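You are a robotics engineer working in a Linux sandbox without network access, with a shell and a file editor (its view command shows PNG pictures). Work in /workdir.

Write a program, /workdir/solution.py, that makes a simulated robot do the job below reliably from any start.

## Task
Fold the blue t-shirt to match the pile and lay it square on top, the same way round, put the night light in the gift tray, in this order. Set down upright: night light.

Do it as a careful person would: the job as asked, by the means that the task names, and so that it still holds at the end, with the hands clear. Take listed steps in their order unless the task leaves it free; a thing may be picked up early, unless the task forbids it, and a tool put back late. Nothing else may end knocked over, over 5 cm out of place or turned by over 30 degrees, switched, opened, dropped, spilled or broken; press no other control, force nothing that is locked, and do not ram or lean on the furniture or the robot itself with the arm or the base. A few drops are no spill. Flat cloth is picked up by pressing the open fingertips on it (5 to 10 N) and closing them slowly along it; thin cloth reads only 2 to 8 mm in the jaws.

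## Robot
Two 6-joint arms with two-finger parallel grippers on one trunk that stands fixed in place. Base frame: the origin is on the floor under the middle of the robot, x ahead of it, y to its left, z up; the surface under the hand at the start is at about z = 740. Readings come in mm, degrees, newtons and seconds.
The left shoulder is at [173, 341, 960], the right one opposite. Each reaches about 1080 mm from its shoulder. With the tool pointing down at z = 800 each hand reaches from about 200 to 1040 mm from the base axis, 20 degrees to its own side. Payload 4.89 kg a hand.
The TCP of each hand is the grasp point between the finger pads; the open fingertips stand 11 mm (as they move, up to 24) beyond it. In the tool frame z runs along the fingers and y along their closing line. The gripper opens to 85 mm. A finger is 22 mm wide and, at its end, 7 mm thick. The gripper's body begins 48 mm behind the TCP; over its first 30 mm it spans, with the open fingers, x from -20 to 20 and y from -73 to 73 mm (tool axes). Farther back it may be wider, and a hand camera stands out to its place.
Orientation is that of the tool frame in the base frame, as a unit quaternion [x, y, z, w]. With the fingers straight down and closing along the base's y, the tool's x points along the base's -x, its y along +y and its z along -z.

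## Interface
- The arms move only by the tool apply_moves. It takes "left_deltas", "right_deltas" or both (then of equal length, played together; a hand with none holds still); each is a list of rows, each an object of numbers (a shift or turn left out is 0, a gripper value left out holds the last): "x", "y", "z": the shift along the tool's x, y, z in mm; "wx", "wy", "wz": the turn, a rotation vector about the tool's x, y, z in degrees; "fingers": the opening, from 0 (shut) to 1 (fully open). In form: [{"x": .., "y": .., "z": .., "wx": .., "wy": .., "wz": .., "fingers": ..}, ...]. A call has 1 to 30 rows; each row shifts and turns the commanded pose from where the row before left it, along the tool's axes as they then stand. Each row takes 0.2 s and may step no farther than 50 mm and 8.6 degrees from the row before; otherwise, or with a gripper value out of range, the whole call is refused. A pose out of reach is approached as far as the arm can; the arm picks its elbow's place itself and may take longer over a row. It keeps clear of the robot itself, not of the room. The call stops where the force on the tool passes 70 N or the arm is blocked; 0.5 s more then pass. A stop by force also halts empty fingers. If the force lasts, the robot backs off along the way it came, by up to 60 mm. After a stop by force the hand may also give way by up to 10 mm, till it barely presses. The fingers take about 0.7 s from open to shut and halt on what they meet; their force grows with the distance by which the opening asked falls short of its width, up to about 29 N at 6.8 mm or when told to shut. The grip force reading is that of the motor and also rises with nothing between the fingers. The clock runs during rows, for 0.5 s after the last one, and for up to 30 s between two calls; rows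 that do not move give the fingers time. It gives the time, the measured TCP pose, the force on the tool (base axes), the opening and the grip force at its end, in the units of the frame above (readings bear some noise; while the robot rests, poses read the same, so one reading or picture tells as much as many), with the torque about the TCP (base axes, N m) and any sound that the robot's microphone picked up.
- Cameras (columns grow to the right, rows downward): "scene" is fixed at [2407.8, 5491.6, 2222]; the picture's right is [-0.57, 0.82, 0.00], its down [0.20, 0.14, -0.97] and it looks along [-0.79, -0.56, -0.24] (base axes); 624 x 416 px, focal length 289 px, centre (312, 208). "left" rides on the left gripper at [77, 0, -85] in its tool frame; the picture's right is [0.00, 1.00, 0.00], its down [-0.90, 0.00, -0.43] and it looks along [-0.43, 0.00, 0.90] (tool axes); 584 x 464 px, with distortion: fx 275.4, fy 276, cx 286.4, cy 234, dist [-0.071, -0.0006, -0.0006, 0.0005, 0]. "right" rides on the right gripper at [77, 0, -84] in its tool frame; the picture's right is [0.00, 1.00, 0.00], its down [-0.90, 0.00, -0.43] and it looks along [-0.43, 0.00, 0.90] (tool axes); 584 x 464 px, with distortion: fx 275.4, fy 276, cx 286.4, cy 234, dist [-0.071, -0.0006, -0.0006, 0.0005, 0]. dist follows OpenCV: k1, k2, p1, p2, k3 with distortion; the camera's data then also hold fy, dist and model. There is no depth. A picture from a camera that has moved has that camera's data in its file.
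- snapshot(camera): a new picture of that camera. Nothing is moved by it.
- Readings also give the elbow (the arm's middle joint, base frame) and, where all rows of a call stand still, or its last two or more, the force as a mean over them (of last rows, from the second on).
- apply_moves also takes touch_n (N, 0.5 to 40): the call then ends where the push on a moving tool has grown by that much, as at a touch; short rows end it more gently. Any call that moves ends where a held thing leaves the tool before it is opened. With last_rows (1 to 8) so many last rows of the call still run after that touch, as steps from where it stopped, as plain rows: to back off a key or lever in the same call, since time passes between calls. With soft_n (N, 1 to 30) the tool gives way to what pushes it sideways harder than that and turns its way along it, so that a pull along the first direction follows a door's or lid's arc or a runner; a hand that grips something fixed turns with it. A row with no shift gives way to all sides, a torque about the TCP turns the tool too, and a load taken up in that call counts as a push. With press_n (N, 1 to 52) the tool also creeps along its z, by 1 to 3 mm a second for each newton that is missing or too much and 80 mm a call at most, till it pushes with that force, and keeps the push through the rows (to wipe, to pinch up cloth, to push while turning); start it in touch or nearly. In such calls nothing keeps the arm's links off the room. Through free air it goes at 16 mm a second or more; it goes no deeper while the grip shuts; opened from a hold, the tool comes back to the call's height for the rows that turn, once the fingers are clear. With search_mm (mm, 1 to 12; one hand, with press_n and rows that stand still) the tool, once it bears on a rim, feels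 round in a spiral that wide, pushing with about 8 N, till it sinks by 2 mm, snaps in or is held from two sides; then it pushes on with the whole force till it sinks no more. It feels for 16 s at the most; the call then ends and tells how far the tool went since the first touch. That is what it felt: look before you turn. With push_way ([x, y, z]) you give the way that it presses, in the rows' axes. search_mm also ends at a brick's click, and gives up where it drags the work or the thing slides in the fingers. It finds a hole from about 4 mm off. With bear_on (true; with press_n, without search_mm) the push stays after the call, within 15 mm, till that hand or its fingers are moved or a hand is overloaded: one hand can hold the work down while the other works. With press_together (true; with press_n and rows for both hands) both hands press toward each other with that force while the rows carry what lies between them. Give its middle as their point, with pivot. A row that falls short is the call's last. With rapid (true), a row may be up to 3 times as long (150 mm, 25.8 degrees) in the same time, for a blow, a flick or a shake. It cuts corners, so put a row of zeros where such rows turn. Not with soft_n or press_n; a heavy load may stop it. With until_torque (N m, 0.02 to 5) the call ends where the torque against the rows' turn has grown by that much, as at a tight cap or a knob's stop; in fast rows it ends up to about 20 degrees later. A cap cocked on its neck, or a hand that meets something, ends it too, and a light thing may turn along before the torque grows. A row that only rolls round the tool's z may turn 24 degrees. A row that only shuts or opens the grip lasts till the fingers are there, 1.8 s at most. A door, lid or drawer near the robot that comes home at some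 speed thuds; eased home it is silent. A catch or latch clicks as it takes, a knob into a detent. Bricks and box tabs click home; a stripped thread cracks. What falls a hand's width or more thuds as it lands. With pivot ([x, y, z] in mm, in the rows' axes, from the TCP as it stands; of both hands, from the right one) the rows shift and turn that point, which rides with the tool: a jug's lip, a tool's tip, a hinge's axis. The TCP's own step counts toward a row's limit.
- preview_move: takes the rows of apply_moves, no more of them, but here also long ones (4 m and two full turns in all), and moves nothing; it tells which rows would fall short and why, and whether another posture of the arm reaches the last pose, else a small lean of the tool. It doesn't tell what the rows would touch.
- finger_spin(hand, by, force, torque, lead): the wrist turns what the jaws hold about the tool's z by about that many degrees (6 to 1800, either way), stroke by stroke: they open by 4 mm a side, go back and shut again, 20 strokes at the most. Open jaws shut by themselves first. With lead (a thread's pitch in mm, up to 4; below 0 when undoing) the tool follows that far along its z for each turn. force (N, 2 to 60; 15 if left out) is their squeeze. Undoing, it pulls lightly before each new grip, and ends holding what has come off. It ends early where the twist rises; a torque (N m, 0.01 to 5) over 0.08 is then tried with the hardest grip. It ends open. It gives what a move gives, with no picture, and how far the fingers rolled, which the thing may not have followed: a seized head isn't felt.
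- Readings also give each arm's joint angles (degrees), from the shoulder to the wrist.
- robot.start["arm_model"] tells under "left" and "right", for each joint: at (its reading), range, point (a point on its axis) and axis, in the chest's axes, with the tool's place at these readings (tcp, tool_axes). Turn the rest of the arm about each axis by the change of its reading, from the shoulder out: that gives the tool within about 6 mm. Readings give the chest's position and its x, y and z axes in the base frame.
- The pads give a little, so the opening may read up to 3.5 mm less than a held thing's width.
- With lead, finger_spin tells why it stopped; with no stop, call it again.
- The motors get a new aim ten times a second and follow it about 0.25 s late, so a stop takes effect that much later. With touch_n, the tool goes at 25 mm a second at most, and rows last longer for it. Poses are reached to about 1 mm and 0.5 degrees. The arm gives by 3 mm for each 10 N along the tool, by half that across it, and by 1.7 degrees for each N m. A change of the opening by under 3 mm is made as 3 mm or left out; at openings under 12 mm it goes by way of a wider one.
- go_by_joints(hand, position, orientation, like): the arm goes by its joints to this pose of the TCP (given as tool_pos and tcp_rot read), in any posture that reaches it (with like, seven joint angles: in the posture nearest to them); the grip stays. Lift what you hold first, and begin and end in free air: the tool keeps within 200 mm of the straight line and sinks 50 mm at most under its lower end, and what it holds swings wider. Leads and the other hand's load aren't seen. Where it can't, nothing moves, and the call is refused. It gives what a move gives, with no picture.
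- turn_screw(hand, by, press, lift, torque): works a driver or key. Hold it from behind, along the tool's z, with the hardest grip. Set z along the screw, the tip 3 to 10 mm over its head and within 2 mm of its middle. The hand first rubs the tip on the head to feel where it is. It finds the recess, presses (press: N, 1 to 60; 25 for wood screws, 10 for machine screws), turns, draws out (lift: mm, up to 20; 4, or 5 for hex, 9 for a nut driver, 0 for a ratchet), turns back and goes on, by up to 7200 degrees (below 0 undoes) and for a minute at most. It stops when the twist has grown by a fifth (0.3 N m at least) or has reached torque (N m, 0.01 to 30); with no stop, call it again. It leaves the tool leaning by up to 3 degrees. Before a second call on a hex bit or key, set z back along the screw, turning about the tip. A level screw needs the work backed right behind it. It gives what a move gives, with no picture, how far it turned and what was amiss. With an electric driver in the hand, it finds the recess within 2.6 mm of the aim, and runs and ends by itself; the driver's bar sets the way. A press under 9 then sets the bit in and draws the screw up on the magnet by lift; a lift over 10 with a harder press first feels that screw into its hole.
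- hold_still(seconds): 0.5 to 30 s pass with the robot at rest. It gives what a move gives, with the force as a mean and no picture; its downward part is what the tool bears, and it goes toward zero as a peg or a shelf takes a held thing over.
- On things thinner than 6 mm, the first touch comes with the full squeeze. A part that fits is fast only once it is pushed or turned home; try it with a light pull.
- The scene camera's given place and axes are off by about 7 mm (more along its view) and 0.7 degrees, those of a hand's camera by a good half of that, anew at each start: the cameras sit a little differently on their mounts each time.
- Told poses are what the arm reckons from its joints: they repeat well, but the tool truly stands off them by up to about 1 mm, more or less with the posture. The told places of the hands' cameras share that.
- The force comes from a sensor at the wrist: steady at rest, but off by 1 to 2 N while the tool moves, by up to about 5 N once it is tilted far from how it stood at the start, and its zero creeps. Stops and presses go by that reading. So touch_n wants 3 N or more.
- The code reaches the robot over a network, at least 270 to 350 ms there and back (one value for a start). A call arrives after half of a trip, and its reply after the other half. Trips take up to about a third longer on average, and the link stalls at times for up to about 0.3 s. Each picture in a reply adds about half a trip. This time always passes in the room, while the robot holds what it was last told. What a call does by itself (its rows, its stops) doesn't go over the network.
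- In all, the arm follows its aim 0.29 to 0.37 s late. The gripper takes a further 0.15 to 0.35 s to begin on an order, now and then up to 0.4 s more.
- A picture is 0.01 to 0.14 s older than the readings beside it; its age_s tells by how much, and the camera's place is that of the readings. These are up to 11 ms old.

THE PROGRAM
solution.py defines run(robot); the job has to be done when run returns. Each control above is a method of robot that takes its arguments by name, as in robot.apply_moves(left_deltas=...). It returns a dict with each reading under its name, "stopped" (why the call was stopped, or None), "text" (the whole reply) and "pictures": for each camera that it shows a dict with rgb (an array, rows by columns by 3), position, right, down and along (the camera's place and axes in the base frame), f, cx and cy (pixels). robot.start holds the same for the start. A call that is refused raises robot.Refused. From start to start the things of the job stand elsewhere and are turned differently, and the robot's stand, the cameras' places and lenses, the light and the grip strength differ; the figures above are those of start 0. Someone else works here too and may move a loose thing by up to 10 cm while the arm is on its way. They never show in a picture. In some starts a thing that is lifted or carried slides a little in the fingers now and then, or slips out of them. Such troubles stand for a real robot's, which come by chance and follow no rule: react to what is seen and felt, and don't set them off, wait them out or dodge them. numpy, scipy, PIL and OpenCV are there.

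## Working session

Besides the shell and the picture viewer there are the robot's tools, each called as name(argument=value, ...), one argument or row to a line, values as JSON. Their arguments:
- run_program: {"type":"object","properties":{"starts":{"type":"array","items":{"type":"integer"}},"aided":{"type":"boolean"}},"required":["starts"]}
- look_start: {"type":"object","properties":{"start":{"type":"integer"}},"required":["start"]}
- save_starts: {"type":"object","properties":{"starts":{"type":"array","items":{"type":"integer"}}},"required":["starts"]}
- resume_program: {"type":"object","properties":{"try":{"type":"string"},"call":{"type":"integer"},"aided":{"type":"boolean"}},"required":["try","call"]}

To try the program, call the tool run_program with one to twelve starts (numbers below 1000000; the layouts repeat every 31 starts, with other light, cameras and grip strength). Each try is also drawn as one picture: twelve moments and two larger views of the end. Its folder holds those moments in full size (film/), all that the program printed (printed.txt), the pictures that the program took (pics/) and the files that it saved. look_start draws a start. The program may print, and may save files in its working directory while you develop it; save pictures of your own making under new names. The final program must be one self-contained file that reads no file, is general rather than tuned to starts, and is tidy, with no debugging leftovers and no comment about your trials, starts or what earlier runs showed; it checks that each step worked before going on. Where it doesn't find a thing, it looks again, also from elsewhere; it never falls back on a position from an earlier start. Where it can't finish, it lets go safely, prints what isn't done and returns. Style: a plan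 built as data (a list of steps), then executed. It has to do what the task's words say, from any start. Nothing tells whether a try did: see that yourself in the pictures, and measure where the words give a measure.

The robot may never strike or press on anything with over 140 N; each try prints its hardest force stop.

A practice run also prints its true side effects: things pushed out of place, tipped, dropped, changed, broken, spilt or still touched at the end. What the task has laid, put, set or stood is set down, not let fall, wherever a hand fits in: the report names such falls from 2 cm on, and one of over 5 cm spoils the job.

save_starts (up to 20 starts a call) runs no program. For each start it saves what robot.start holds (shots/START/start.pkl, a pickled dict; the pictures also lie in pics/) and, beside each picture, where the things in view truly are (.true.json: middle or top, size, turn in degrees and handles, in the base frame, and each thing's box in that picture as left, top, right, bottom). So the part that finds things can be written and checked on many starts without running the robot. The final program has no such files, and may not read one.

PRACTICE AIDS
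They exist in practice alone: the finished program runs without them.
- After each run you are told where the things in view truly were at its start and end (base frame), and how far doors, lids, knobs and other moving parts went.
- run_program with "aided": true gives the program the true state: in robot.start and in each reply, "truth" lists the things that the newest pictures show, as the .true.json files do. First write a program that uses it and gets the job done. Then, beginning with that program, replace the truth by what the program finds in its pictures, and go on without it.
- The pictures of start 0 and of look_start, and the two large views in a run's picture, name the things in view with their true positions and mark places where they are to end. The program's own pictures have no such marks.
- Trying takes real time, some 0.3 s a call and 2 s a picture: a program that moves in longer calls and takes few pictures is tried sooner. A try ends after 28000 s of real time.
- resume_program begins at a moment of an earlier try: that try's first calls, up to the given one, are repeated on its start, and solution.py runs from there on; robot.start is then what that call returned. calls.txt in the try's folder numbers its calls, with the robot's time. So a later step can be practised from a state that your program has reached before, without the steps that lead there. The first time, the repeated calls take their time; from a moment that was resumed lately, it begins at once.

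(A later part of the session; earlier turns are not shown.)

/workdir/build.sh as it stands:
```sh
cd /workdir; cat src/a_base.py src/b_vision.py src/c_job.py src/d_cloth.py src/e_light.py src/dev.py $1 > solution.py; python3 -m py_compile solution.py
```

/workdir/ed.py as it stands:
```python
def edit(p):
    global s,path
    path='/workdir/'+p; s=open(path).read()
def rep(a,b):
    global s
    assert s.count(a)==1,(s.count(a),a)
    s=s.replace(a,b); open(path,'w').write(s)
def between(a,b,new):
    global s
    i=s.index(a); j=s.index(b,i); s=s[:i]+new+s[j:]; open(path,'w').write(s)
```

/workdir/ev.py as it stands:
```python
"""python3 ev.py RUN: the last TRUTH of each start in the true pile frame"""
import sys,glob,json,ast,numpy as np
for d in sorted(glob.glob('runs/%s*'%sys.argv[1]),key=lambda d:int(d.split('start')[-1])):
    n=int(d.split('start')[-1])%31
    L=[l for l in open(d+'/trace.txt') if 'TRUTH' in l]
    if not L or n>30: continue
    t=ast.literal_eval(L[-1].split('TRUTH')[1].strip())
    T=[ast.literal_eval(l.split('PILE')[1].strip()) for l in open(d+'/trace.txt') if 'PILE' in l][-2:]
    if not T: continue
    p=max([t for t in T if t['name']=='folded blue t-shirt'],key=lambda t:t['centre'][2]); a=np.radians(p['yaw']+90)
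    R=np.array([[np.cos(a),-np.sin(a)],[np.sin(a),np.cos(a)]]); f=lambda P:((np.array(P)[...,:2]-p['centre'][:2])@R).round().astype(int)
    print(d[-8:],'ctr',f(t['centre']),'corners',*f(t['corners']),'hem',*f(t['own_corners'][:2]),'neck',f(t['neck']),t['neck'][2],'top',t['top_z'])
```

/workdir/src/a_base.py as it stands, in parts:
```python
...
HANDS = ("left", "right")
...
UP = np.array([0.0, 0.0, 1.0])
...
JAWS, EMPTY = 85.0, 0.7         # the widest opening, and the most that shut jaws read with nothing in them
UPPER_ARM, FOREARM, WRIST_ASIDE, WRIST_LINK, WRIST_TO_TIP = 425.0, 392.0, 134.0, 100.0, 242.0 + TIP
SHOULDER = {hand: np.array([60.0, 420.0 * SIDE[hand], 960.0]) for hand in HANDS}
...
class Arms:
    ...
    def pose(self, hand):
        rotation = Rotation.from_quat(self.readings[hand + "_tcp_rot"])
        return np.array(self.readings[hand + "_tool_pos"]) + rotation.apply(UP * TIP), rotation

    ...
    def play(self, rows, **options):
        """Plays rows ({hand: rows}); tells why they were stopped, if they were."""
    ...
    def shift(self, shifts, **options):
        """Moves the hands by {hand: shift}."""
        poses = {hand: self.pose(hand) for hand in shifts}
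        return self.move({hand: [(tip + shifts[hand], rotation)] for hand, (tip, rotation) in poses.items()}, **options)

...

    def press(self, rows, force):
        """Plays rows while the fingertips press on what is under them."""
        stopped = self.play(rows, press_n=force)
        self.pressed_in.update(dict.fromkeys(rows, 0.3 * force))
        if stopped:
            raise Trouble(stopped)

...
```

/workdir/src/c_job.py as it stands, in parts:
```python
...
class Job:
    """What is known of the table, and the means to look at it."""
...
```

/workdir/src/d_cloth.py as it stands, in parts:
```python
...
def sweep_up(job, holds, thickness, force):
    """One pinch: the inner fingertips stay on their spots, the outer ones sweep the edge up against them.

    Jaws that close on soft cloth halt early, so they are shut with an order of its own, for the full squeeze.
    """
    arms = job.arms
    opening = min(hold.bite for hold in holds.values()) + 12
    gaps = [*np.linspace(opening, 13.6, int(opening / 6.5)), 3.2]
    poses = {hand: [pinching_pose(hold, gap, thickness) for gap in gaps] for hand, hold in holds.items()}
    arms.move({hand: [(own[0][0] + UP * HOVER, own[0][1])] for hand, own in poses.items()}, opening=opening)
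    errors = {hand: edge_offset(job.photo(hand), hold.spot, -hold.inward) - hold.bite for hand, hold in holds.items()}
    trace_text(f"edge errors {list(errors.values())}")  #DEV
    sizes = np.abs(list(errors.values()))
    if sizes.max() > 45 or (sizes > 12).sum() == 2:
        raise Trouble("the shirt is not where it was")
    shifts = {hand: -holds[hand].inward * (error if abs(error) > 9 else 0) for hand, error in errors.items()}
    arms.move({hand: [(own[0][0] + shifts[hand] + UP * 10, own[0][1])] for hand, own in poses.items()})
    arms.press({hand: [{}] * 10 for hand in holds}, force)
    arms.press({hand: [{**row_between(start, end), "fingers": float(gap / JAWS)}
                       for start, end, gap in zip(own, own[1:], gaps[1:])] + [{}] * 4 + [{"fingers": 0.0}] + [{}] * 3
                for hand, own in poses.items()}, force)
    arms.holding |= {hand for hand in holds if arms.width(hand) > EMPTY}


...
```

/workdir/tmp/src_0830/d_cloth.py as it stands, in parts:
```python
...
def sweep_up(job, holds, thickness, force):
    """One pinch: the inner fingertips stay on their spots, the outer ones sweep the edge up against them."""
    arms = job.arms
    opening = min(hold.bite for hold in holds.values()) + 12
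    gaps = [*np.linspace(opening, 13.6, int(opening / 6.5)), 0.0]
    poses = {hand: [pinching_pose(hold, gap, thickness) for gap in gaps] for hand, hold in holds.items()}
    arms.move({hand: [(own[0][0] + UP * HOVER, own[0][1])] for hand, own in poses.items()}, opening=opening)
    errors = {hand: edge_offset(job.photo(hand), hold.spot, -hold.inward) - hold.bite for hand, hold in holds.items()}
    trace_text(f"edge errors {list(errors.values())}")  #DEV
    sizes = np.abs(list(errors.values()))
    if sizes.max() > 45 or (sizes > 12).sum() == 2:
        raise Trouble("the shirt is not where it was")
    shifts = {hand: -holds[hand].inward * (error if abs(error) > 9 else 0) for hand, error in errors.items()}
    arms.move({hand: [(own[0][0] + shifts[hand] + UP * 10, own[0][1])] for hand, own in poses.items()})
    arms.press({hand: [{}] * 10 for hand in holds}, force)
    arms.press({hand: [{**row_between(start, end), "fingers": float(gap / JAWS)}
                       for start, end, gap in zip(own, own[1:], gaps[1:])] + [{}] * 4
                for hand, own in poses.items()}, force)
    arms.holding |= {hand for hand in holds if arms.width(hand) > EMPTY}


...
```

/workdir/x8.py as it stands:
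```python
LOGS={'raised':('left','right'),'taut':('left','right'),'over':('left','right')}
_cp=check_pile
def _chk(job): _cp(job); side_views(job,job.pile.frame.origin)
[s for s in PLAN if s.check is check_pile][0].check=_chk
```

run_program(
  starts=[19,100,105,38,93,95,97,99,101,102,104,107],
  aided=true,
)

```text
start 19: the program ran to its end; ended at 474 s after 218 calls; force stops 0; side effects: none; picture: runs/041_start19/film.png
truly, at the start (base frame, mm): blue t-shirt middle [711.0, 90.0, 742.0], its own corners (two of the hem, then the upper outer ends) [[477.0, -124.0, 742.0], [430.0, 238.0, 742.0], [802.0, 378.0, 743.0], [872.0, -166.0, 743.0]], the middle of its top edge [933.0, 118.0, 742.0], 100% lying open; night light middle [678.0, 423.0, 768.0], turned 15.0 degrees; works tray top [902.0, -339.0, 744.0], turned -67.0 degrees; folded blue t-shirt middle [592.0, -393.0, 771.0], turned -81.0 degrees; folded blue t-shirt middle [595.0, -395.0, 750.0], turned -84.0 degrees
truly, at the end (base frame, mm): blue t-shirt middle [583.0, -399.0, 794.0], its own corners (two of the hem, then the upper outer ends) [[696.0, -338.0, 794.0], [707.0, -424.0, 789.0], [563.0, -375.0, 786.0], [577.0, -430.0, 791.0]], the middle of its top edge [695.0, -379.0, 790.0], 27% lying open; night light middle [904.0, -340.0, 772.0], turned 12.0 degrees; works tray top [902.0, -339.0, 744.0], turned -67.0 degrees; folded blue t-shirt middle [592.0, -393.0, 771.0], turned -81.0 degrees; folded blue t-shirt middle [595.0, -395.0, 750.0], turned -84.0 degrees
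Done.

start 100: the program ran to its end; ended at 467 s after 224 calls; force stops 0; side effects: none; picture: runs/041_start100/film.png
truly, at the start (base frame, mm): blue t-shirt middle [679.0, 41.0, 742.0], its own corners (two of the hem, then the upper outer ends) [[430.0, -156.0, 742.0], [409.0, 208.0, 742.0], [790.0, 323.0, 743.0], [821.0, -225.0, 743.0]], the middle of its top edge [903.0, 54.0, 742.0], 100% lying open; night light middle [782.0, 382.0, 768.0], turned -63.0 degrees; works tray top [892.0, -349.0, 744.0], turned -95.0 degrees; folded blue t-shirt middle [600.0, -375.0, 771.0], turned -88.0 degrees; folded blue t-shirt middle [598.0, -383.0, 750.0], turned -91.0 degrees; gift tray middle [892.0, -349.0, 751.0], turned -95.0 degrees
truly, at the end (base frame, mm): blue t-shirt middle [590.0, -363.0, 791.0], its own corners (two of the hem, then the upper outer ends) [[715.0, -311.0, 791.0], [714.0, -415.0, 792.0], [590.0, -335.0, 786.0], [570.0, -399.0, 790.0]], the middle of its top edge [691.0, -356.0, 788.0], 29% lying open; night light middle [892.0, -349.0, 772.0], turned -62.0 degrees; works tray top [892.0, -349.0, 744.0], turned -95.0 degrees; folded blue t-shirt middle [600.0, -375.0, 771.0], turned -88.0 degrees; folded blue t-shirt middle [598.0, -383.0, 750.0], turned -91.0 degrees
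Done.

start 105: the program ran to its end; ended at 457 s after 216 calls; force stops 0; side effects: none; picture: runs/041_start105/film.png
truly, at the start (base frame, mm): blue t-shirt middle [790.0, -120.0, 742.0], its own corners (two of the hem, then the upper outer ends) [[538.0, -312.0, 742.0], [523.0, 52.0, 742.0], [906.0, 160.0, 743.0], [928.0, -389.0, 743.0]], the middle of its top edge [1014.0, -111.0, 742.0], 100% lying open; works tray top [881.0, -533.0, 744.0], turned -71.0 degrees; folded blue t-shirt middle [615.0, -566.0, 771.0], turned -90.0 degrees; folded blue t-shirt middle [613.0, -575.0, 750.0], turned -92.0 degrees
truly, at the end (base frame, mm): blue t-shirt middle [608.0, -571.0, 793.0], its own corners (two of the hem, then the upper outer ends) [[736.0, -533.0, 796.0], [726.0, -617.0, 792.0], [599.0, -527.0, 786.0], [605.0, -611.0, 792.0]], the middle of its top edge [722.0, -571.0, 788.0], 27% lying open; night light middle [882.0, -533.0, 772.0], turned -76.0 degrees; works tray top [881.0, -533.0, 744.0], turned -71.0 degrees; folded blue t-shirt middle [615.0, -566.0, 771.0], turned -90.0 degrees; folded blue t-shirt middle [613.0, -575.0, 750.0], turned -92.0 degrees
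Done.

start 38: the program ran to its end; ended at 448 s after 214 calls; force stops 0; side effects: none; picture: runs/041_start38/film.png
truly, at the start (base frame, mm): blue t-shirt middle [679.0, 41.0, 742.0], its own corners (two of the hem, then the upper outer ends) [[430.0, -156.0, 742.0], [409.0, 208.0, 742.0], [790.0, 323.0, 743.0], [821.0, -225.0, 743.0]], the middle of its top edge [903.0, 54.0, 742.0], 100% lying open; night light middle [782.0, 382.0, 768.0], turned -63.0 degrees; works tray top [892.0, -349.0, 744.0], turned -95.0 degrees; folded blue t-shirt middle [600.0, -375.0, 771.0], turned -88.0 degrees; folded blue t-shirt middle [598.0, -383.0, 750.0], turned -91.0 degrees
truly, at the end (base frame, mm): blue t-shirt middle [588.0, -364.0, 792.0], its own corners (two of the hem, then the upper outer ends) [[714.0, -324.0, 792.0], [710.0, -396.0, 791.0], [575.0, -335.0, 786.0], [572.0, -403.0, 791.0]], the middle of its top edge [700.0, -358.0, 787.0], 28% lying open; night light middle [892.0, -347.0, 772.0], turned -64.0 degrees; works tray top [892.0, -349.0, 744.0], turned -95.0 degrees; folded blue t-shirt middle [600.0, -375.0, 771.0], turned -88.0 degrees; folded blue t-shirt middle [598.0, -383.0, 750.0], turned -91.0 degrees
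Done.

start 93: the program ran to its end; ended at 434 s after 204 calls; force stops 1, the hardest at 70 N; side effects: none; picture: runs/041_start93/film.png
truly, at the start (base frame, mm): blue t-shirt middle [727.0, 82.0, 742.0], its own corners (two of the hem, then the upper outer ends) [[469.0, -103.0, 742.0], [466.0, 262.0, 743.0], [852.0, 357.0, 743.0], [856.0, -191.0, 743.0]], the middle of its top edge [951.0, 84.0, 742.0], 100% lying open; night light middle [779.0, 488.0, 768.0], turned -94.0 degrees; works tray top [816.0, -315.0, 744.0], turned -102.0 degrees; folded blue t-shirt middle [588.0, -352.0, 771.0], turned -92.0 degrees; folded blue t-shirt middle [585.0, -362.0, 750.0], turned -95.0 degrees; gift tray middle [816.0, -315.0, 751.0], turned -102.0 degrees
truly, at the end (base frame, mm): blue t-shirt middle [578.0, -334.0, 791.0], its own corners (two of the hem, then the upper outer ends) [[707.0, -281.0, 788.0], [704.0, -362.0, 789.0], [583.0, -292.0, 788.0], [567.0, -377.0, 793.0]], the middle of its top edge [689.0, -339.0, 791.0], 28% lying open; night light middle [816.0, -314.0, 772.0], turned -88.0 degrees; works tray top [816.0, -315.0, 744.0], turned -102.0 degrees; folded blue t-shirt middle [588.0, -351.0, 771.0], turned -92.0 degrees; folded blue t-shirt middle [585.0, -362.0, 750.0], turned -95.0 degrees
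lay the shirt on the pile: the right hand lost its hold
Done.

start 95: the program ran to its end; ended at 439 s after 210 calls; force stops 0; side effects: none; picture: runs/041_start95/film.png
truly, at the start (base frame, mm): blue t-shirt middle [685.0, 33.0, 742.0], its own corners (two of the hem, then the upper outer ends) [[429.0, -155.0, 742.0], [422.0, 210.0, 742.0], [806.0, 310.0, 743.0], [818.0, -239.0, 743.0]], the middle of its top edge [909.0, 38.0, 742.0], 100% lying open; night light middle [786.0, 386.0, 768.0], turned -89.0 degrees; works tray top [848.0, -423.0, 744.0], turned -58.0 degrees; folded blue t-shirt middle [579.0, -359.0, 771.0], turned -78.0 degrees; folded blue t-shirt middle [581.0, -360.0, 750.0], turned -81.0 degrees; gift tray middle [848.0, -423.0, 751.0], turned -58.0 degrees
truly, at the end (base frame, mm): blue t-shirt middle [571.0, -359.0, 794.0], its own corners (two of the hem, then the upper outer ends) [[679.0, -291.0, 791.0], [702.0, -383.0, 789.0], [537.0, -346.0, 786.0], [564.0, -395.0, 790.0]], the middle of its top edge [676.0, -340.0, 796.0], 27% lying open; night light middle [849.0, -421.0, 772.0], turned -91.0 degrees; works tray top [848.0, -423.0, 744.0], turned -58.0 degrees; folded blue t-shirt middle [579.0, -359.0, 771.0], turned -78.0 degrees; folded blue t-shirt middle [581.0, -360.0, 750.0], turned -81.0 degrees
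Done.

start 97: the program ran to its end; ended at 446 s after 204 calls; force stops 0; side effects: none; picture: runs/041_start97/film.png
truly, at the start (base frame, mm): blue t-shirt middle [734.0, 32.0, 742.0], its own corners (two of the hem, then the upper outer ends) [[482.0, -160.0, 742.0], [467.0, 204.0, 742.0], [850.0, 311.0, 743.0], [872.0, -237.0, 743.0]], the middle of its top edge [958.0, 41.0, 742.0], 100% lying open; night light middle [689.0, 375.0, 768.0], turned 62.0 degrees; works tray top [928.0, -358.0, 744.0], turned -86.0 degrees; folded blue t-shirt middle [644.0, -423.0, 771.0], turned -87.0 degrees; folded blue t-shirt middle [643.0, -430.0, 750.0], turned -90.0 degrees; gift tray middle [928.0, -358.0, 751.0], turned -86.0 degrees
truly, at the end (base frame, mm): blue t-shirt middle [630.0, -428.0, 792.0], its own corners (two of the hem, then the upper outer ends) [[756.0, -377.0, 793.0], [758.0, -457.0, 792.0], [598.0, -406.0, 786.0], [620.0, -462.0, 790.0]], the middle of its top edge [738.0, -425.0, 788.0], 29% lying open; night light middle [930.0, -358.0, 772.0], turned 62.0 degrees; works tray top [928.0, -358.0, 744.0], turned -86.0 degrees; folded blue t-shirt middle [644.0, -423.0, 771.0], turned -87.0 degrees; folded blue t-shirt middle [643.0, -430.0, 750.0], turned -90.0 degrees
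Done.

start 99: the program ran to its end; ended at 440 s after 202 calls; force stops 0; side effects: none; picture: runs/041_start99/film.png
truly, at the start (base frame, mm): blue t-shirt middle [723.0, -110.0, 742.0], its own corners (two of the hem, then the upper outer ends) [[458.0, -285.0, 742.0], [469.0, 79.0, 742.0], [858.0, 161.0, 743.0], [842.0, -388.0, 743.0]], the middle of its top edge [947.0, -116.0, 742.0], 100% lying open; night light middle [575.0, 305.0, 768.0], turned -136.0 degrees; works tray top [915.0, -490.0, 744.0], turned -114.0 degrees; folded blue t-shirt middle [567.0, -495.0, 771.0], turned -91.0 degrees; folded blue t-shirt middle [565.0, -504.0, 750.0], turned -94.0 degrees
truly, at the end (base frame, mm): blue t-shirt middle [559.0, -493.0, 792.0], its own corners (two of the hem, then the upper outer ends) [[684.0, -444.0, 797.0], [677.0, -523.0, 792.0], [552.0, -454.0, 786.0], [554.0, -531.0, 790.0]], the middle of its top edge [674.0, -490.0, 788.0], 28% lying open; night light middle [916.0, -491.0, 772.0], turned -135.0 degrees; works tray top [915.0, -490.0, 744.0], turned -114.0 degrees; folded blue t-shirt middle [567.0, -495.0, 771.0], turned -91.0 degrees; folded blue t-shirt middle [565.0, -504.0, 750.0], turned -94.0 degrees
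Done.

start 101: the program ran to its end; ended at 430 s after 203 calls; force stops 0; side effects: none; picture: runs/041_start101/film.png
truly, at the start (base frame, mm): blue t-shirt middle [771.0, 20.0, 742.0], its own corners (two of the hem, then the upper outer ends) [[517.0, -171.0, 742.0], [505.0, 194.0, 742.0], [889.0, 299.0, 743.0], [907.0, -250.0, 743.0]], the middle of its top edge [995.0, 28.0, 742.0], 100% lying open; night light middle [833.0, 391.0, 768.0], turned -78.0 degrees; works tray top [903.0, -352.0, 744.0], turned -109.0 degrees; folded blue t-shirt middle [642.0, -418.0, 771.0], turned -92.0 degrees; folded blue t-shirt middle [639.0, -428.0, 750.0], turned -95.0 degrees
truly, at the end (base frame, mm): blue t-shirt middle [631.0, -420.0, 794.0], its own corners (two of the hem, then the upper outer ends) [[760.0, -372.0, 796.0], [745.0, -453.0, 792.0], [609.0, -393.0, 786.0], [617.0, -460.0, 791.0]], the middle of its top edge [739.0, -422.0, 788.0], 27% lying open; night light middle [904.0, -352.0, 772.0], turned -78.0 degrees; works tray top [903.0, -352.0, 744.0], turned -109.0 degrees; folded blue t-shirt middle [642.0, -418.0, 771.0], turned -92.0 degrees; folded blue t-shirt middle [639.0, -428.0, 750.0], turned -95.0 degrees
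Done.

start 102: the program ran to its end; ended at 425 s after 208 calls; force stops 0; side effects: none; picture: runs/041_start102/film.png
truly, at the start (base frame, mm): blue t-shirt middle [714.0, 53.0, 742.0], its own corners (two of the hem, then the upper outer ends) [[460.0, -137.0, 742.0], [449.0, 227.0, 742.0], [832.0, 331.0, 743.0], [849.0, -217.0, 743.0]], the middle of its top edge [938.0, 60.0, 742.0], 100% lying open; night light middle [652.0, 459.0, 768.0], turned 1.0 degrees; works tray top [832.0, -439.0, 744.0], turned -107.0 degrees; folded blue t-shirt middle [600.0, -412.0, 771.0], turned -89.0 degrees; folded blue t-shirt middle [597.0, -420.0, 750.0], turned -91.0 degrees; gift tray middle [832.0, -439.0, 751.0], turned -107.0 degrees
truly, at the end (base frame, mm): blue t-shirt middle [589.0, -412.0, 792.0], its own corners (two of the hem, then the upper outer ends) [[715.0, -359.0, 796.0], [711.0, -443.0, 792.0], [572.0, -380.0, 786.0], [585.0, -461.0, 792.0]], the middle of its top edge [703.0, -417.0, 788.0], 28% lying open; night light middle [832.0, -437.0, 772.0], turned 4.0 degrees; works tray top [832.0, -439.0, 744.0], turned -107.0 degrees; folded blue t-shirt middle [600.0, -412.0, 771.0], turned -89.0 degrees; folded blue t-shirt middle [597.0, -420.0, 750.0], turned -91.0 degrees
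Done.

start 104: the program ran to its end; ended at 420 s after 204 calls; force stops 0; side effects: none; picture: runs/041_start104/film.png
truly, at the start (base frame, mm): blue t-shirt middle [688.0, -4.0, 742.0], its own corners (two of the hem, then the upper outer ends) [[445.0, -208.0, 742.0], [414.0, 155.0, 742.0], [791.0, 280.0, 742.0], [838.0, -267.0, 742.0]], the middle of its top edge [911.0, 15.0, 742.0], 100% lying open; night light middle [731.0, 354.0, 768.0], turned 180.0 degrees; works tray top [865.0, -432.0, 744.0], turned -85.0 degrees; folded blue t-shirt middle [584.0, -461.0, 771.0], turned -92.0 degrees; folded blue t-shirt middle [581.0, -471.0, 750.0], turned -94.0 degrees; gift tray middle [865.0, -432.0, 751.0], turned -85.0 degrees
truly, at the end (base frame, mm): blue t-shirt middle [574.0, -463.0, 793.0], its own corners (two of the hem, then the upper outer ends) [[697.0, -432.0, 794.0], [691.0, -511.0, 799.0], [562.0, -434.0, 786.0], [563.0, -499.0, 790.0]], the middle of its top edge [687.0, -467.0, 787.0], 28% lying open; night light middle [865.0, -434.0, 772.0], turned 180.0 degrees; works tray top [865.0, -432.0, 744.0], turned -85.0 degrees; folded blue t-shirt middle [584.0, -461.0, 771.0], turned -92.0 degrees; folded blue t-shirt middle [581.0, -471.0, 750.0], turned -94.0 degrees
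Done.

start 107: the program ran to its end; ended at 446 s after 204 calls; force stops 0; side effects: none; picture: runs/041_start107/film.png
truly, at the start (base frame, mm): blue t-shirt middle [745.0, 7.0, 742.0], its own corners (two of the hem, then the upper outer ends) [[503.0, -199.0, 742.0], [470.0, 164.0, 742.0], [846.0, 292.0, 743.0], [897.0, -255.0, 743.0]], the middle of its top edge [968.0, 27.0, 742.0], 100% lying open; night light middle [725.0, 463.0, 768.0], turned 36.0 degrees; works tray top [877.0, -459.0, 744.0], turned -110.0 degrees; folded blue t-shirt middle [639.0, -487.0, 771.0], turned -87.0 degrees; folded blue t-shirt middle [638.0, -494.0, 750.0], turned -90.0 degrees
truly, at the end (base frame, mm): blue t-shirt middle [628.0, -487.0, 793.0], its own corners (two of the hem, then the upper outer ends) [[758.0, -437.0, 792.0], [754.0, -521.0, 793.0], [594.0, -476.0, 786.0], [604.0, -514.0, 793.0]], the middle of its top edge [736.0, -491.0, 787.0], 28% lying open; night light middle [879.0, -459.0, 772.0], turned 36.0 degrees; works tray top [877.0, -459.0, 744.0], turned -110.0 degrees; folded blue t-shirt middle [639.0, -487.0, 771.0], turned -87.0 degrees; folded blue t-shirt middle [638.0, -494.0, 750.0], turned -90.0 degrees
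Done.
```

```bash
cd /workdir; sed -n '/== lay the shirt/,/== smooth/p' runs/041_start93/trace.txt | cut -c1-250; grep -h "70 N\|force on the tool pass\|blocked" runs/041_start93/trace.txt | cut -c1-300;  for d in runs/041_*; do echo -n "${d#*_} "; grep -E "sweep_up" $d/trace.txt | grep press_n | sed -E 's/^ *([0-9.]+) r *[0-9]+ ([a-z_<]+) .*w([0-9.]+) g([0-9]+) .*w([0-9.]+) g([0-9]+).*/\3:\4,\5:\6/; s/^ .*w([0-9.]+) g([0-9]+).*/\1:\2/' | awk 'NR%2==0' | tr '\n' ' '; grep -hE "grown|MISSED" $d/trace.txt | tr '\n' ' '; echo; done; python3 ev.py 041
```

```text
   == lay the shirt on the pile
 204.3 r1011 park<look              | L [ 480.  430. 1021.] F[ 0. -0.  0.] w85.3 g0  
 205.8 r1013 look<pile_top          | R [ 507. -370. 1028.] F[ 1. -0. -1.] w85.3 g0  
 208.3 r1017 look<find              | R [ 642. -351. 1035.] F[-0. -1.  1.] w85.3 g0  
   ring 0.1 0.0
   pile Box(([ 586.3, -352.7,  775. ]), heading=-2.2), length=240.4, width=216.9, outline=None)
 211.5 r1024 park<look              | R [ 480. -431. 1018.] F[ 2. -0.  0.] w85.3 g0  
 214.7 r1027 look<find              | L [ 776.   96. 1019.] F[-1. -0.  0.] w85.3 g0  
   folded shirt ([743. ,  82.5, 754. ]), heading=177.1) 243 x 211 fill 0.94
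   TRUTH {'centre': [753, 82, 750], 'corners': [[862, 175, 743], [633, 193, 756], [620, -13, 761], [854, -25, 759]], 'top_z': 771, 'own_corners': [[626, 135, 745], [622, 45, 746], [736, 132, 757], [736, 41, 753]], 'lies_open': 0.27, 'neck': [635, 89,
   PILE {'name': 'folded blue t-shirt', 'centre': [588.0, -352.0, 771.0], 'yaw': -92.0}
   PILE {'name': 'folded blue t-shirt', 'centre': [585.0, -362.0, 750.0], 'yaw': -95.0}
 218.4 r1034 park<pinch             | L [ 481.  431. 1021.] F[-0. -0.  0.] w85.3 g0  
 223.8 r1042 sweep_up<pinch         | L [674. 179. 850.] F[ 0. -0.  1.] w50.4 g0 | R [663.  -6. 852.] F[-0. -0.  0.] w50.4 g0  
   edge errors [-1.0, -2.0]
 226.5 r1052 sweep_up<pinch         | L [673. 178. 750.] F[-0. -1.  1.] w50.4 g0 | R [663.  -6. 750.] F[ 1. -0.  0.] w50.4 g0  
 229.5 r1091 sweep_up<pinch         | L [673. 176. 743.] F[-1. -0.  7.] w50.4 g1 | R [663.  -5. 742.] F[-1. -4.  9.] w50.8 g2 {'press_n': 8} 
 238.3 r1261 sweep_up<pinch         | L [680. 155. 746.] F[-0.  0.  9.] w6.5 g30 | R [670.  18. 746.] F[-0. -2.  8.] w8.3 g9 {'press_n': 8} 
 240.1 r1308 lay_on_pile<<module>   | L [694. 156. 798.] F[-0. -3.  0.] w6.1 g28 | R [684.  13. 799.] F[ 0.  1. -1.] w7.6 g6  
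   raised hem [-48  38  -7] [-48 -41  -9] sleeves [ 45  52 -29] [ 51 -41 -33] neck [-52  -3 -33]
 244.2 r1397 lay_on_pile<<module>   | L [ 800.  152. 1015.] F[-1. -4.  0.] w6.1 g27 | R [ 788.    2. 1014.] F[ 1.  2. -1.] w7.6 g6  
 246.9 r1457 shift<draw_taut        | L [ 801.  161. 1015.] F[-1. -4.  1.] w6.1 g28 | R [ 788.   -7. 1015.] F[1. 3. 0.] w7.2 g5 {'touch_n': 3} stopped in row 9 (right hand): the force on the tool changed by as much as was asked; the commanded pose no
   taut 150 169
   taut hem [-7 32 28] [  2 -36  38] sleeves [  9  57 -66] [  2 -32 -87] neck [-53   0  10]
 252.3 r1585 lay_on_pile<<module>   | L [ 457. -262. 1016.] F[-1. -3.  1.] w6.1 g28 | R [ 446. -424. 1016.] F[1. 2. 0.] w7.2 g5  
   pile again [0.4 0.3] width 221
   over hem [-5 28 26] [  6 -34  37] sleeves [ 12  57 -71] [  4 -31 -97] neck [-54  -3   4]
 258.6 r1725 lay_on_pile<<module>   | L [ 654. -267.  809.] F[-2. -6.  2.] w6.1 g28 | R [ 649. -434.  808.] F[0. 5. 1.] w7.6 g6  
 260.9 r1770 shift<draw_taut        | L [ 654. -261.  807.] F[-1. -2.  1.] w5.8 g27 | R [ 648. -441.  808.] F[1. 1. 0.] w2.2 g2 {'touch_n': 3} stopped in row 7 (right hand): the force on the tool passed its limit at 70 N (the readings are from after 
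   taut 167 179
 262.2 r1789 lay_on_pile<<module>   | L [ 658. -263.  797.] F[-2. -2.  3.] w5.8 g27 | R [ 651. -439.  797.] F[0. 1. 1.] w0.0 g0  
 263.9 r1813 let_go<<module>        | L [ 658. -262.  790.] F[-2. -1.  4.] w6.1 g28 {'touch_n': 4} stopped in row 4 (left hand): the force on the tool changed by as much as was asked; the commanded pose now lies on the row's line, as far along as the
 265.6 r1836 set_jaws<let_go        | L [ 658. -262.  789.] F[-1. -3.  3.] w22.0 g0  
 267.1 r1854 set_jaws<let_go        | R [ 651. -439.  797.] F[0. 1. 1.] w15.8 g0  
 268.7 r1872 rise<let_go            | L [ 658. -263.  889.] F[-1. -1.  1.] w22.0 g0 | R [ 651. -440.  890.] F[0. 1. 0.] w15.8 g0  
 274.5 r1886 park<let_go            | L [ 479.  429. 1022.] F[ 0. -0. -0.] w85.3 g0 | R [ 481. -430. 1020.] F[1. 0. 0.] w85.3 g0  
   == lay the shirt on the pile
 276.1 r1888 look<pile_top          | R [ 506. -370. 1028.] F[ 1. -0. -1.] w85.3 g0  
 278.6 r1893 look<find              | R [ 643. -352. 1035.] F[ 0. -0.  1.] w85.3 g0  
   ring 0.0 0.0
   pile Box(([ 589.8, -340.5,  806. ]), heading=0.0), length=235.5, width=228.0, outline=None)
 281.7 r1898 look<pile_top          | R [ 506. -370. 1043.] F[ 1. -0. -1.] w85.3 g0  
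 284.3 r1901 look<find              | R [ 642. -352. 1051.] F[-1.  0.  1.] w85.3 g0  
   pile grown by 31.0
   == smooth the shirt
 260.9 r1770 shift<draw_taut        | L [ 654. -261.  807.] F[-1. -2.  1.] w5.8 g27 | R [ 648. -441.  808.] F[1. 1. 0.] w2.2 g2 {'touch_n': 3} stopped in row 7 (right hand): the force on the tool passed its limit at 70 N (the readings are from after the stop); the commanded pose is now the measured 
start100 4.0:2,0.0:16 2.4:10 4.8:4,2.4:7 3.6:21,3.6:19 7.2:14,8.0:12    MISSED ['left']    pile grown by 29.0 
start101 2.9:40,3.2:39 2.9:39,1.9:39 3.2:39,5.8:8 6.4:29,6.1:29    pile grown by 32.0 
start102 4.0:6,3.6:4 4.4:3,2.4:28 5.2:6,5.2:5 6.4:20,7.2:18    pile grown by 28.0 
start104 2.8:41,3.2:42 2.8:42,3.9:9 3.9:5,3.9:6 6.4:31,6.4:33    pile grown by 29.0 
start105 3.2:29,4.4:7 3.2:28,3.2:5 4.4:5,3.2:27 6.4:24,6.4:24    pile grown by 37.0 
start107 3.1:18,2.9:43 3.6:14,3.1:6 3.1:43,4.7:11 6.0:30,8.8:22    pile grown by 34.0 
start19 2.8:6,4.0:8 2.8:43,3.2:5 3.2:42,3.5:7 8.8:11,6.8:34    pile grown by 33.0 
start38 3.2:29,2.3:30 4.4:4,2.3:29 4.8:4,4.8:5 7.1:20,7.1:16    pile grown by 35.0 
start93 3.2:29,3.2:24 3.2:38,2.5:17 4.3:6,4.0:8 6.5:30,8.3:9    pile grown by 31.0 
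start95 3.5:10,4.0:5 3.3:34,2.0:33 4.8:9,4.4:8 5.9:27,5.9:28    pile grown by 34.0 
start97 2.8:8,3.8:15 3.1:19,2.1:45 3.1:44,3.8:15 5.9:27,5.6:39    pile grown by 33.0 
start99 2.7:20,4.4:5 3.6:20,3.6:2 5.3:4,3.2:20 8.3:14,8.0:14    pile grown by 32.0 
_start19 ctr [-10  -5] corners [ 107 -105] [118  95] [-110   96] [-107 -107] hem [111  38] [109 -49] neck [104  -2] 790 top 815
_start38 ctr [-12  11] corners [116 -87] [117 105] [-112  116] [-114  -88] hem [116  47] [109 -25] neck [101  13] 787 top 813
_start93 ctr [-11  17] corners [125 -58] [110 121] [-117  114] [-111  -89] hem [116  74] [116  -7] neck [101  16] 791 top 808
_start95 ctr [-8  2] corners [112 -98] [122 101] [-106  103] [-106 -100] hem [112  46] [115 -49] neck [99 -2] 796 top 820
_start97 ctr [-14  -4] corners [ 120 -102] [114  99] [-117  100] [-112 -105] hem [114  40] [112 -40] neck [94 -7] 788 top 814
_start99 ctr [-8  2] corners [120 -92] [109 113] [-110  100] [-109 -103] hem [116  53] [110 -26] neck [107   7] 788 top 813
start100 ctr [-10  12] corners [115 -99] [125 110] [-106  121] [-117  -83] hem [117  60] [113 -44] neck [92 16] 788 top 812
start101 ctr [-11  -2] corners [114 -94] [109 110] [-113   97] [-100 -105] hem [116  50] [104 -31] neck [97 -1] 788 top 816
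start102 ctr [-11   0] corners [114 -96] [113 109] [-110  105] [-115  -97] hem [116  51] [110 -33] neck [103  -7] 788 top 812
start104 ctr [-10  -2] corners [ 115 -104] [114  99] [-115  100] [-108 -102] hem [112  33] [109 -46] neck [103  -2] 787 top 812
start105 ctr [-7 -5] corners [ 113 -112] [114  84] [-108  100] [-100  -98] hem [121  33] [111 -51] neck [107  -5] 788 top 814
start107 ctr [-11   1] corners [ 110 -104] [120 104] [-108  108] [-109  -96] hem [121  44] [113 -40] neck [97 -9] 787 top 813
```

```bash
cd /workdir; cat > tmp/p3.py <<'EOF'
import sys; sys.path.insert(0,'/workdir')
from ed import *
edit('src/d_cloth.py')
rep('''against them.

    Jaws that close on soft cloth halt early, so they are shut with an order of its own, for the full squeeze.
    """
''','''against them."""
''')
rep("int(opening / 6.5)), 3.2]","int(opening / 6.5)), 0.0]")
rep(''' + [{}] * 4 + [{"fingers": 0.0}] + [{}] * 3
''',''' + [{}] * 4
''')
rep('''                for hand, own in poses.items()}, force)
    arms.holding |=''','''                for hand, own in poses.items()}, force)
    arms.squeeze(holds)
    arms.holding |=''')
rep('''    arms = job.arms
    line = arms.pose("left")[0] - arms.pose("right")[0]
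''','''    arms = job.arms
    arms.squeeze(HANDS)
    line = arms.pose("left")[0] - arms.pose("right")[0]
''')
edit('src/a_base.py')
rep('''    def press(self, rows, force):''','''    def squeeze(self, hands):
        """Jaws that close on soft cloth may halt early. Eased and shut anew, they grip with all their strength."""
        weak = [hand for hand in hands if self.readings[hand + "_grip_force"] < FIRM]
        for opening in (EASED, 0.0) if weak else ():
            self.play({hand: [{"fingers": opening / JAWS}, {}] for hand in weak})

    def press(self, rows, force):''')
rep('''UPPER_ARM, FOREARM,''','''FIRM, EASED = 16.0, 3.2         # the force of a firm grip (N), and the least opening that the jaws take
UPPER_ARM, FOREARM,''')
EOF
python3 tmp/p3.py; cat > x9.py <<'EOF'

def run(robot):
    job=Job(robot); arms=job.arms
    arms.play({h:[{}] for h in HANDS})
    arms.squeeze(HANDS)
    arms.shift({h:UP*20 for h in HANDS})
EOF
bash build.sh x9.py; grep -n "sweep_up" runs/041_start102/trace.txt | grep press_n | cut -c1-170; awk '$2>=60 && $2<=135' runs/041_start102/calls.txt | tr '\n' ';'
```

```text
31:  69.0 r 111 sweep_up<pinch         | R [ 831. -208.  742.] F[-1. -1.  6.] w34.8 g1 | L [ 479. -130.  742.] F[-0. -1.  7.] w34.0 g0 {'press_n': 7.0} 
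32:  77.4 r 222 sweep_up<pinch         | R [ 831. -193.  743.] F[-0. -2.  6.] w4.0 g6 | L [ 480. -116.  743.] F[-0. -1.  6.] w3.6 g4 {'press_n': 7.0} 
50: 108.3 r 344 sweep_up<pinch         | L [817. 313. 742.] F[0. 0. 6.] w34.4 g1 | R [469. 218. 742.] F[-1. -1.  7.] w34.0 g1 {'press_n': 7.0} 
51: 116.7 r 458 sweep_up<pinch         | L [817. 298. 743.] F[-1.  1.  6.] w4.4 g3 | R [470. 203. 743.] F[1. 1. 7.] w2.4 g28 {'press_n': 7.0} 
69: 146.4 r 579 sweep_up<pinch         | L [455. 125. 743.] F[0. 0. 7.] w34.8 g1 | R [461. -30. 744.] F[-1. -1.  7.] w34.4 g1 {'press_n': 7.0} 
70: 154.7 r 688 sweep_up<pinch         | L [470. 125. 745.] F[ 0. -1.  6.] w5.2 g6 | R [475. -30. 745.] F[-2.  1.  8.] w5.2 g5 {'press_n': 7.0} 
114: 225.6 r1145 sweep_up<pinch         | L [673. 149. 742.] F[0. 2. 9.] w50.8 g2 | R [661. -35. 743.] F[-3. -2.  9.] w50.8 g2 {'press_n': 8} 
115: 229.6 r1233 sweep_up<pinch         | L [679. 127. 746.] F[0. 1. 9.] w6.4 g20 | R [668. -13. 746.] F[ 0. -3.  8.] w7.2 g18 {'press_n': 8} 
32 63.5 s apply_moves;33 63.8 s snapshot;34 64.3 s snapshot;35 66.0 s apply_moves;36 69.0 s apply_moves;37 77.4 s apply_moves;38 80.8 s apply_moves;39 82.5 s apply_moves;40 83.7 s apply_moves;41 85.3 s apply_moves;42 89.6 s apply_moves;43 92.8 s apply_moves;44 93.1 s snapshot;45 94.7 s apply_moves;46 95.0 s snapshot;47 98.8 s apply_moves;48 102.8 s apply_moves;49 103.1 s snapshot;50 103.6 s snapshot;51 105.4 s apply_moves;52 108.3 s apply_moves;53 116.7 s apply_moves;54 120.1 s apply_moves;55 121.9 s apply_moves;56 123.1 s apply_moves;57 124.7 s apply_moves;58 128.4 s apply_moves;59 131.4 s apply_moves;60 131.8 s snapshot;61 133.4 s apply_moves;62 133.7 s snapshot;
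```

resume_program(
  try="034_start19",
  call=48,
  aided=true,
)

```text
start 19: the program ran to its end; ended at 110 s after 4 calls; force stops 0; side effects: works tee is still touched; picture: runs/042_start19/film.png
truly, at the start (base frame, mm): blue t-shirt middle [711.0, 90.0, 742.0], its own corners (two of the hem, then the upper outer ends) [[477.0, -124.0, 742.0], [430.0, 238.0, 742.0], [802.0, 378.0, 743.0], [872.0, -166.0, 743.0]], the middle of its top edge [933.0, 118.0, 742.0], 100% lying open; night light middle [678.0, 423.0, 768.0], turned 15.0 degrees; works tray top [902.0, -339.0, 744.0], turned -67.0 degrees; folded blue t-shirt middle [592.0, -393.0, 771.0], turned -81.0 degrees; folded blue t-shirt middle [595.0, -395.0, 750.0], turned -84.0 degrees
truly, at the end (base frame, mm): blue t-shirt middle [711.0, 85.0, 742.0], its own corners (two of the hem, then the upper outer ends) [[477.0, -125.0, 742.0], [430.0, 232.0, 742.0], [803.0, 373.0, 742.0], [867.0, -145.0, 758.0]], the middle of its top edge [933.0, 113.0, 742.0], 100% lying open; works tray top [902.0, -339.0, 744.0], turned -67.0 degrees; gift tray middle [902.0, -339.0, 751.0], turned -67.0 degrees; folded blue t-shirt middle [592.0, -393.0, 771.0], turned -81.0 degrees; folded blue t-shirt middle [595.0, -395.0, 750.0], turned -84.0 degrees
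```

```bash
cd /workdir; cat runs/042_start19/trace.txt
```

```text
 103.9 r  27 <module><_run_code     | L [ 494. -103.  743.] F[-0. -1.  8.] w1.5 g1 | R [ 855. -146.  743.] F[ 1. -2.  7.] w2.8 g7  
 106.2 r  44 squeeze<<module>       | L [ 494. -103.  744.] F[ 0. -0.  1.] w2.8 g0 | R [ 855. -146.  744.] F[ 0. -1.  0.] w3.5 g0  
 108.1 r  56 squeeze<<module>       | L [ 494. -103.  744.] F[-0. -0.  0.] w0.0 g35 | R [ 855. -146.  744.] F[ 1. -1.  0.] w2.0 g43  
 109.3 r  63 shift<<module>         | L [ 493. -102.  759.] F[ 0. -0. -0.] w0.0 g34 | R [ 854. -145.  759.] F[ 1. -0. -1.] w2.0 g43  
```

```bash
cd /workdir; bash build.sh x8.py
```

```text
(no output)
```

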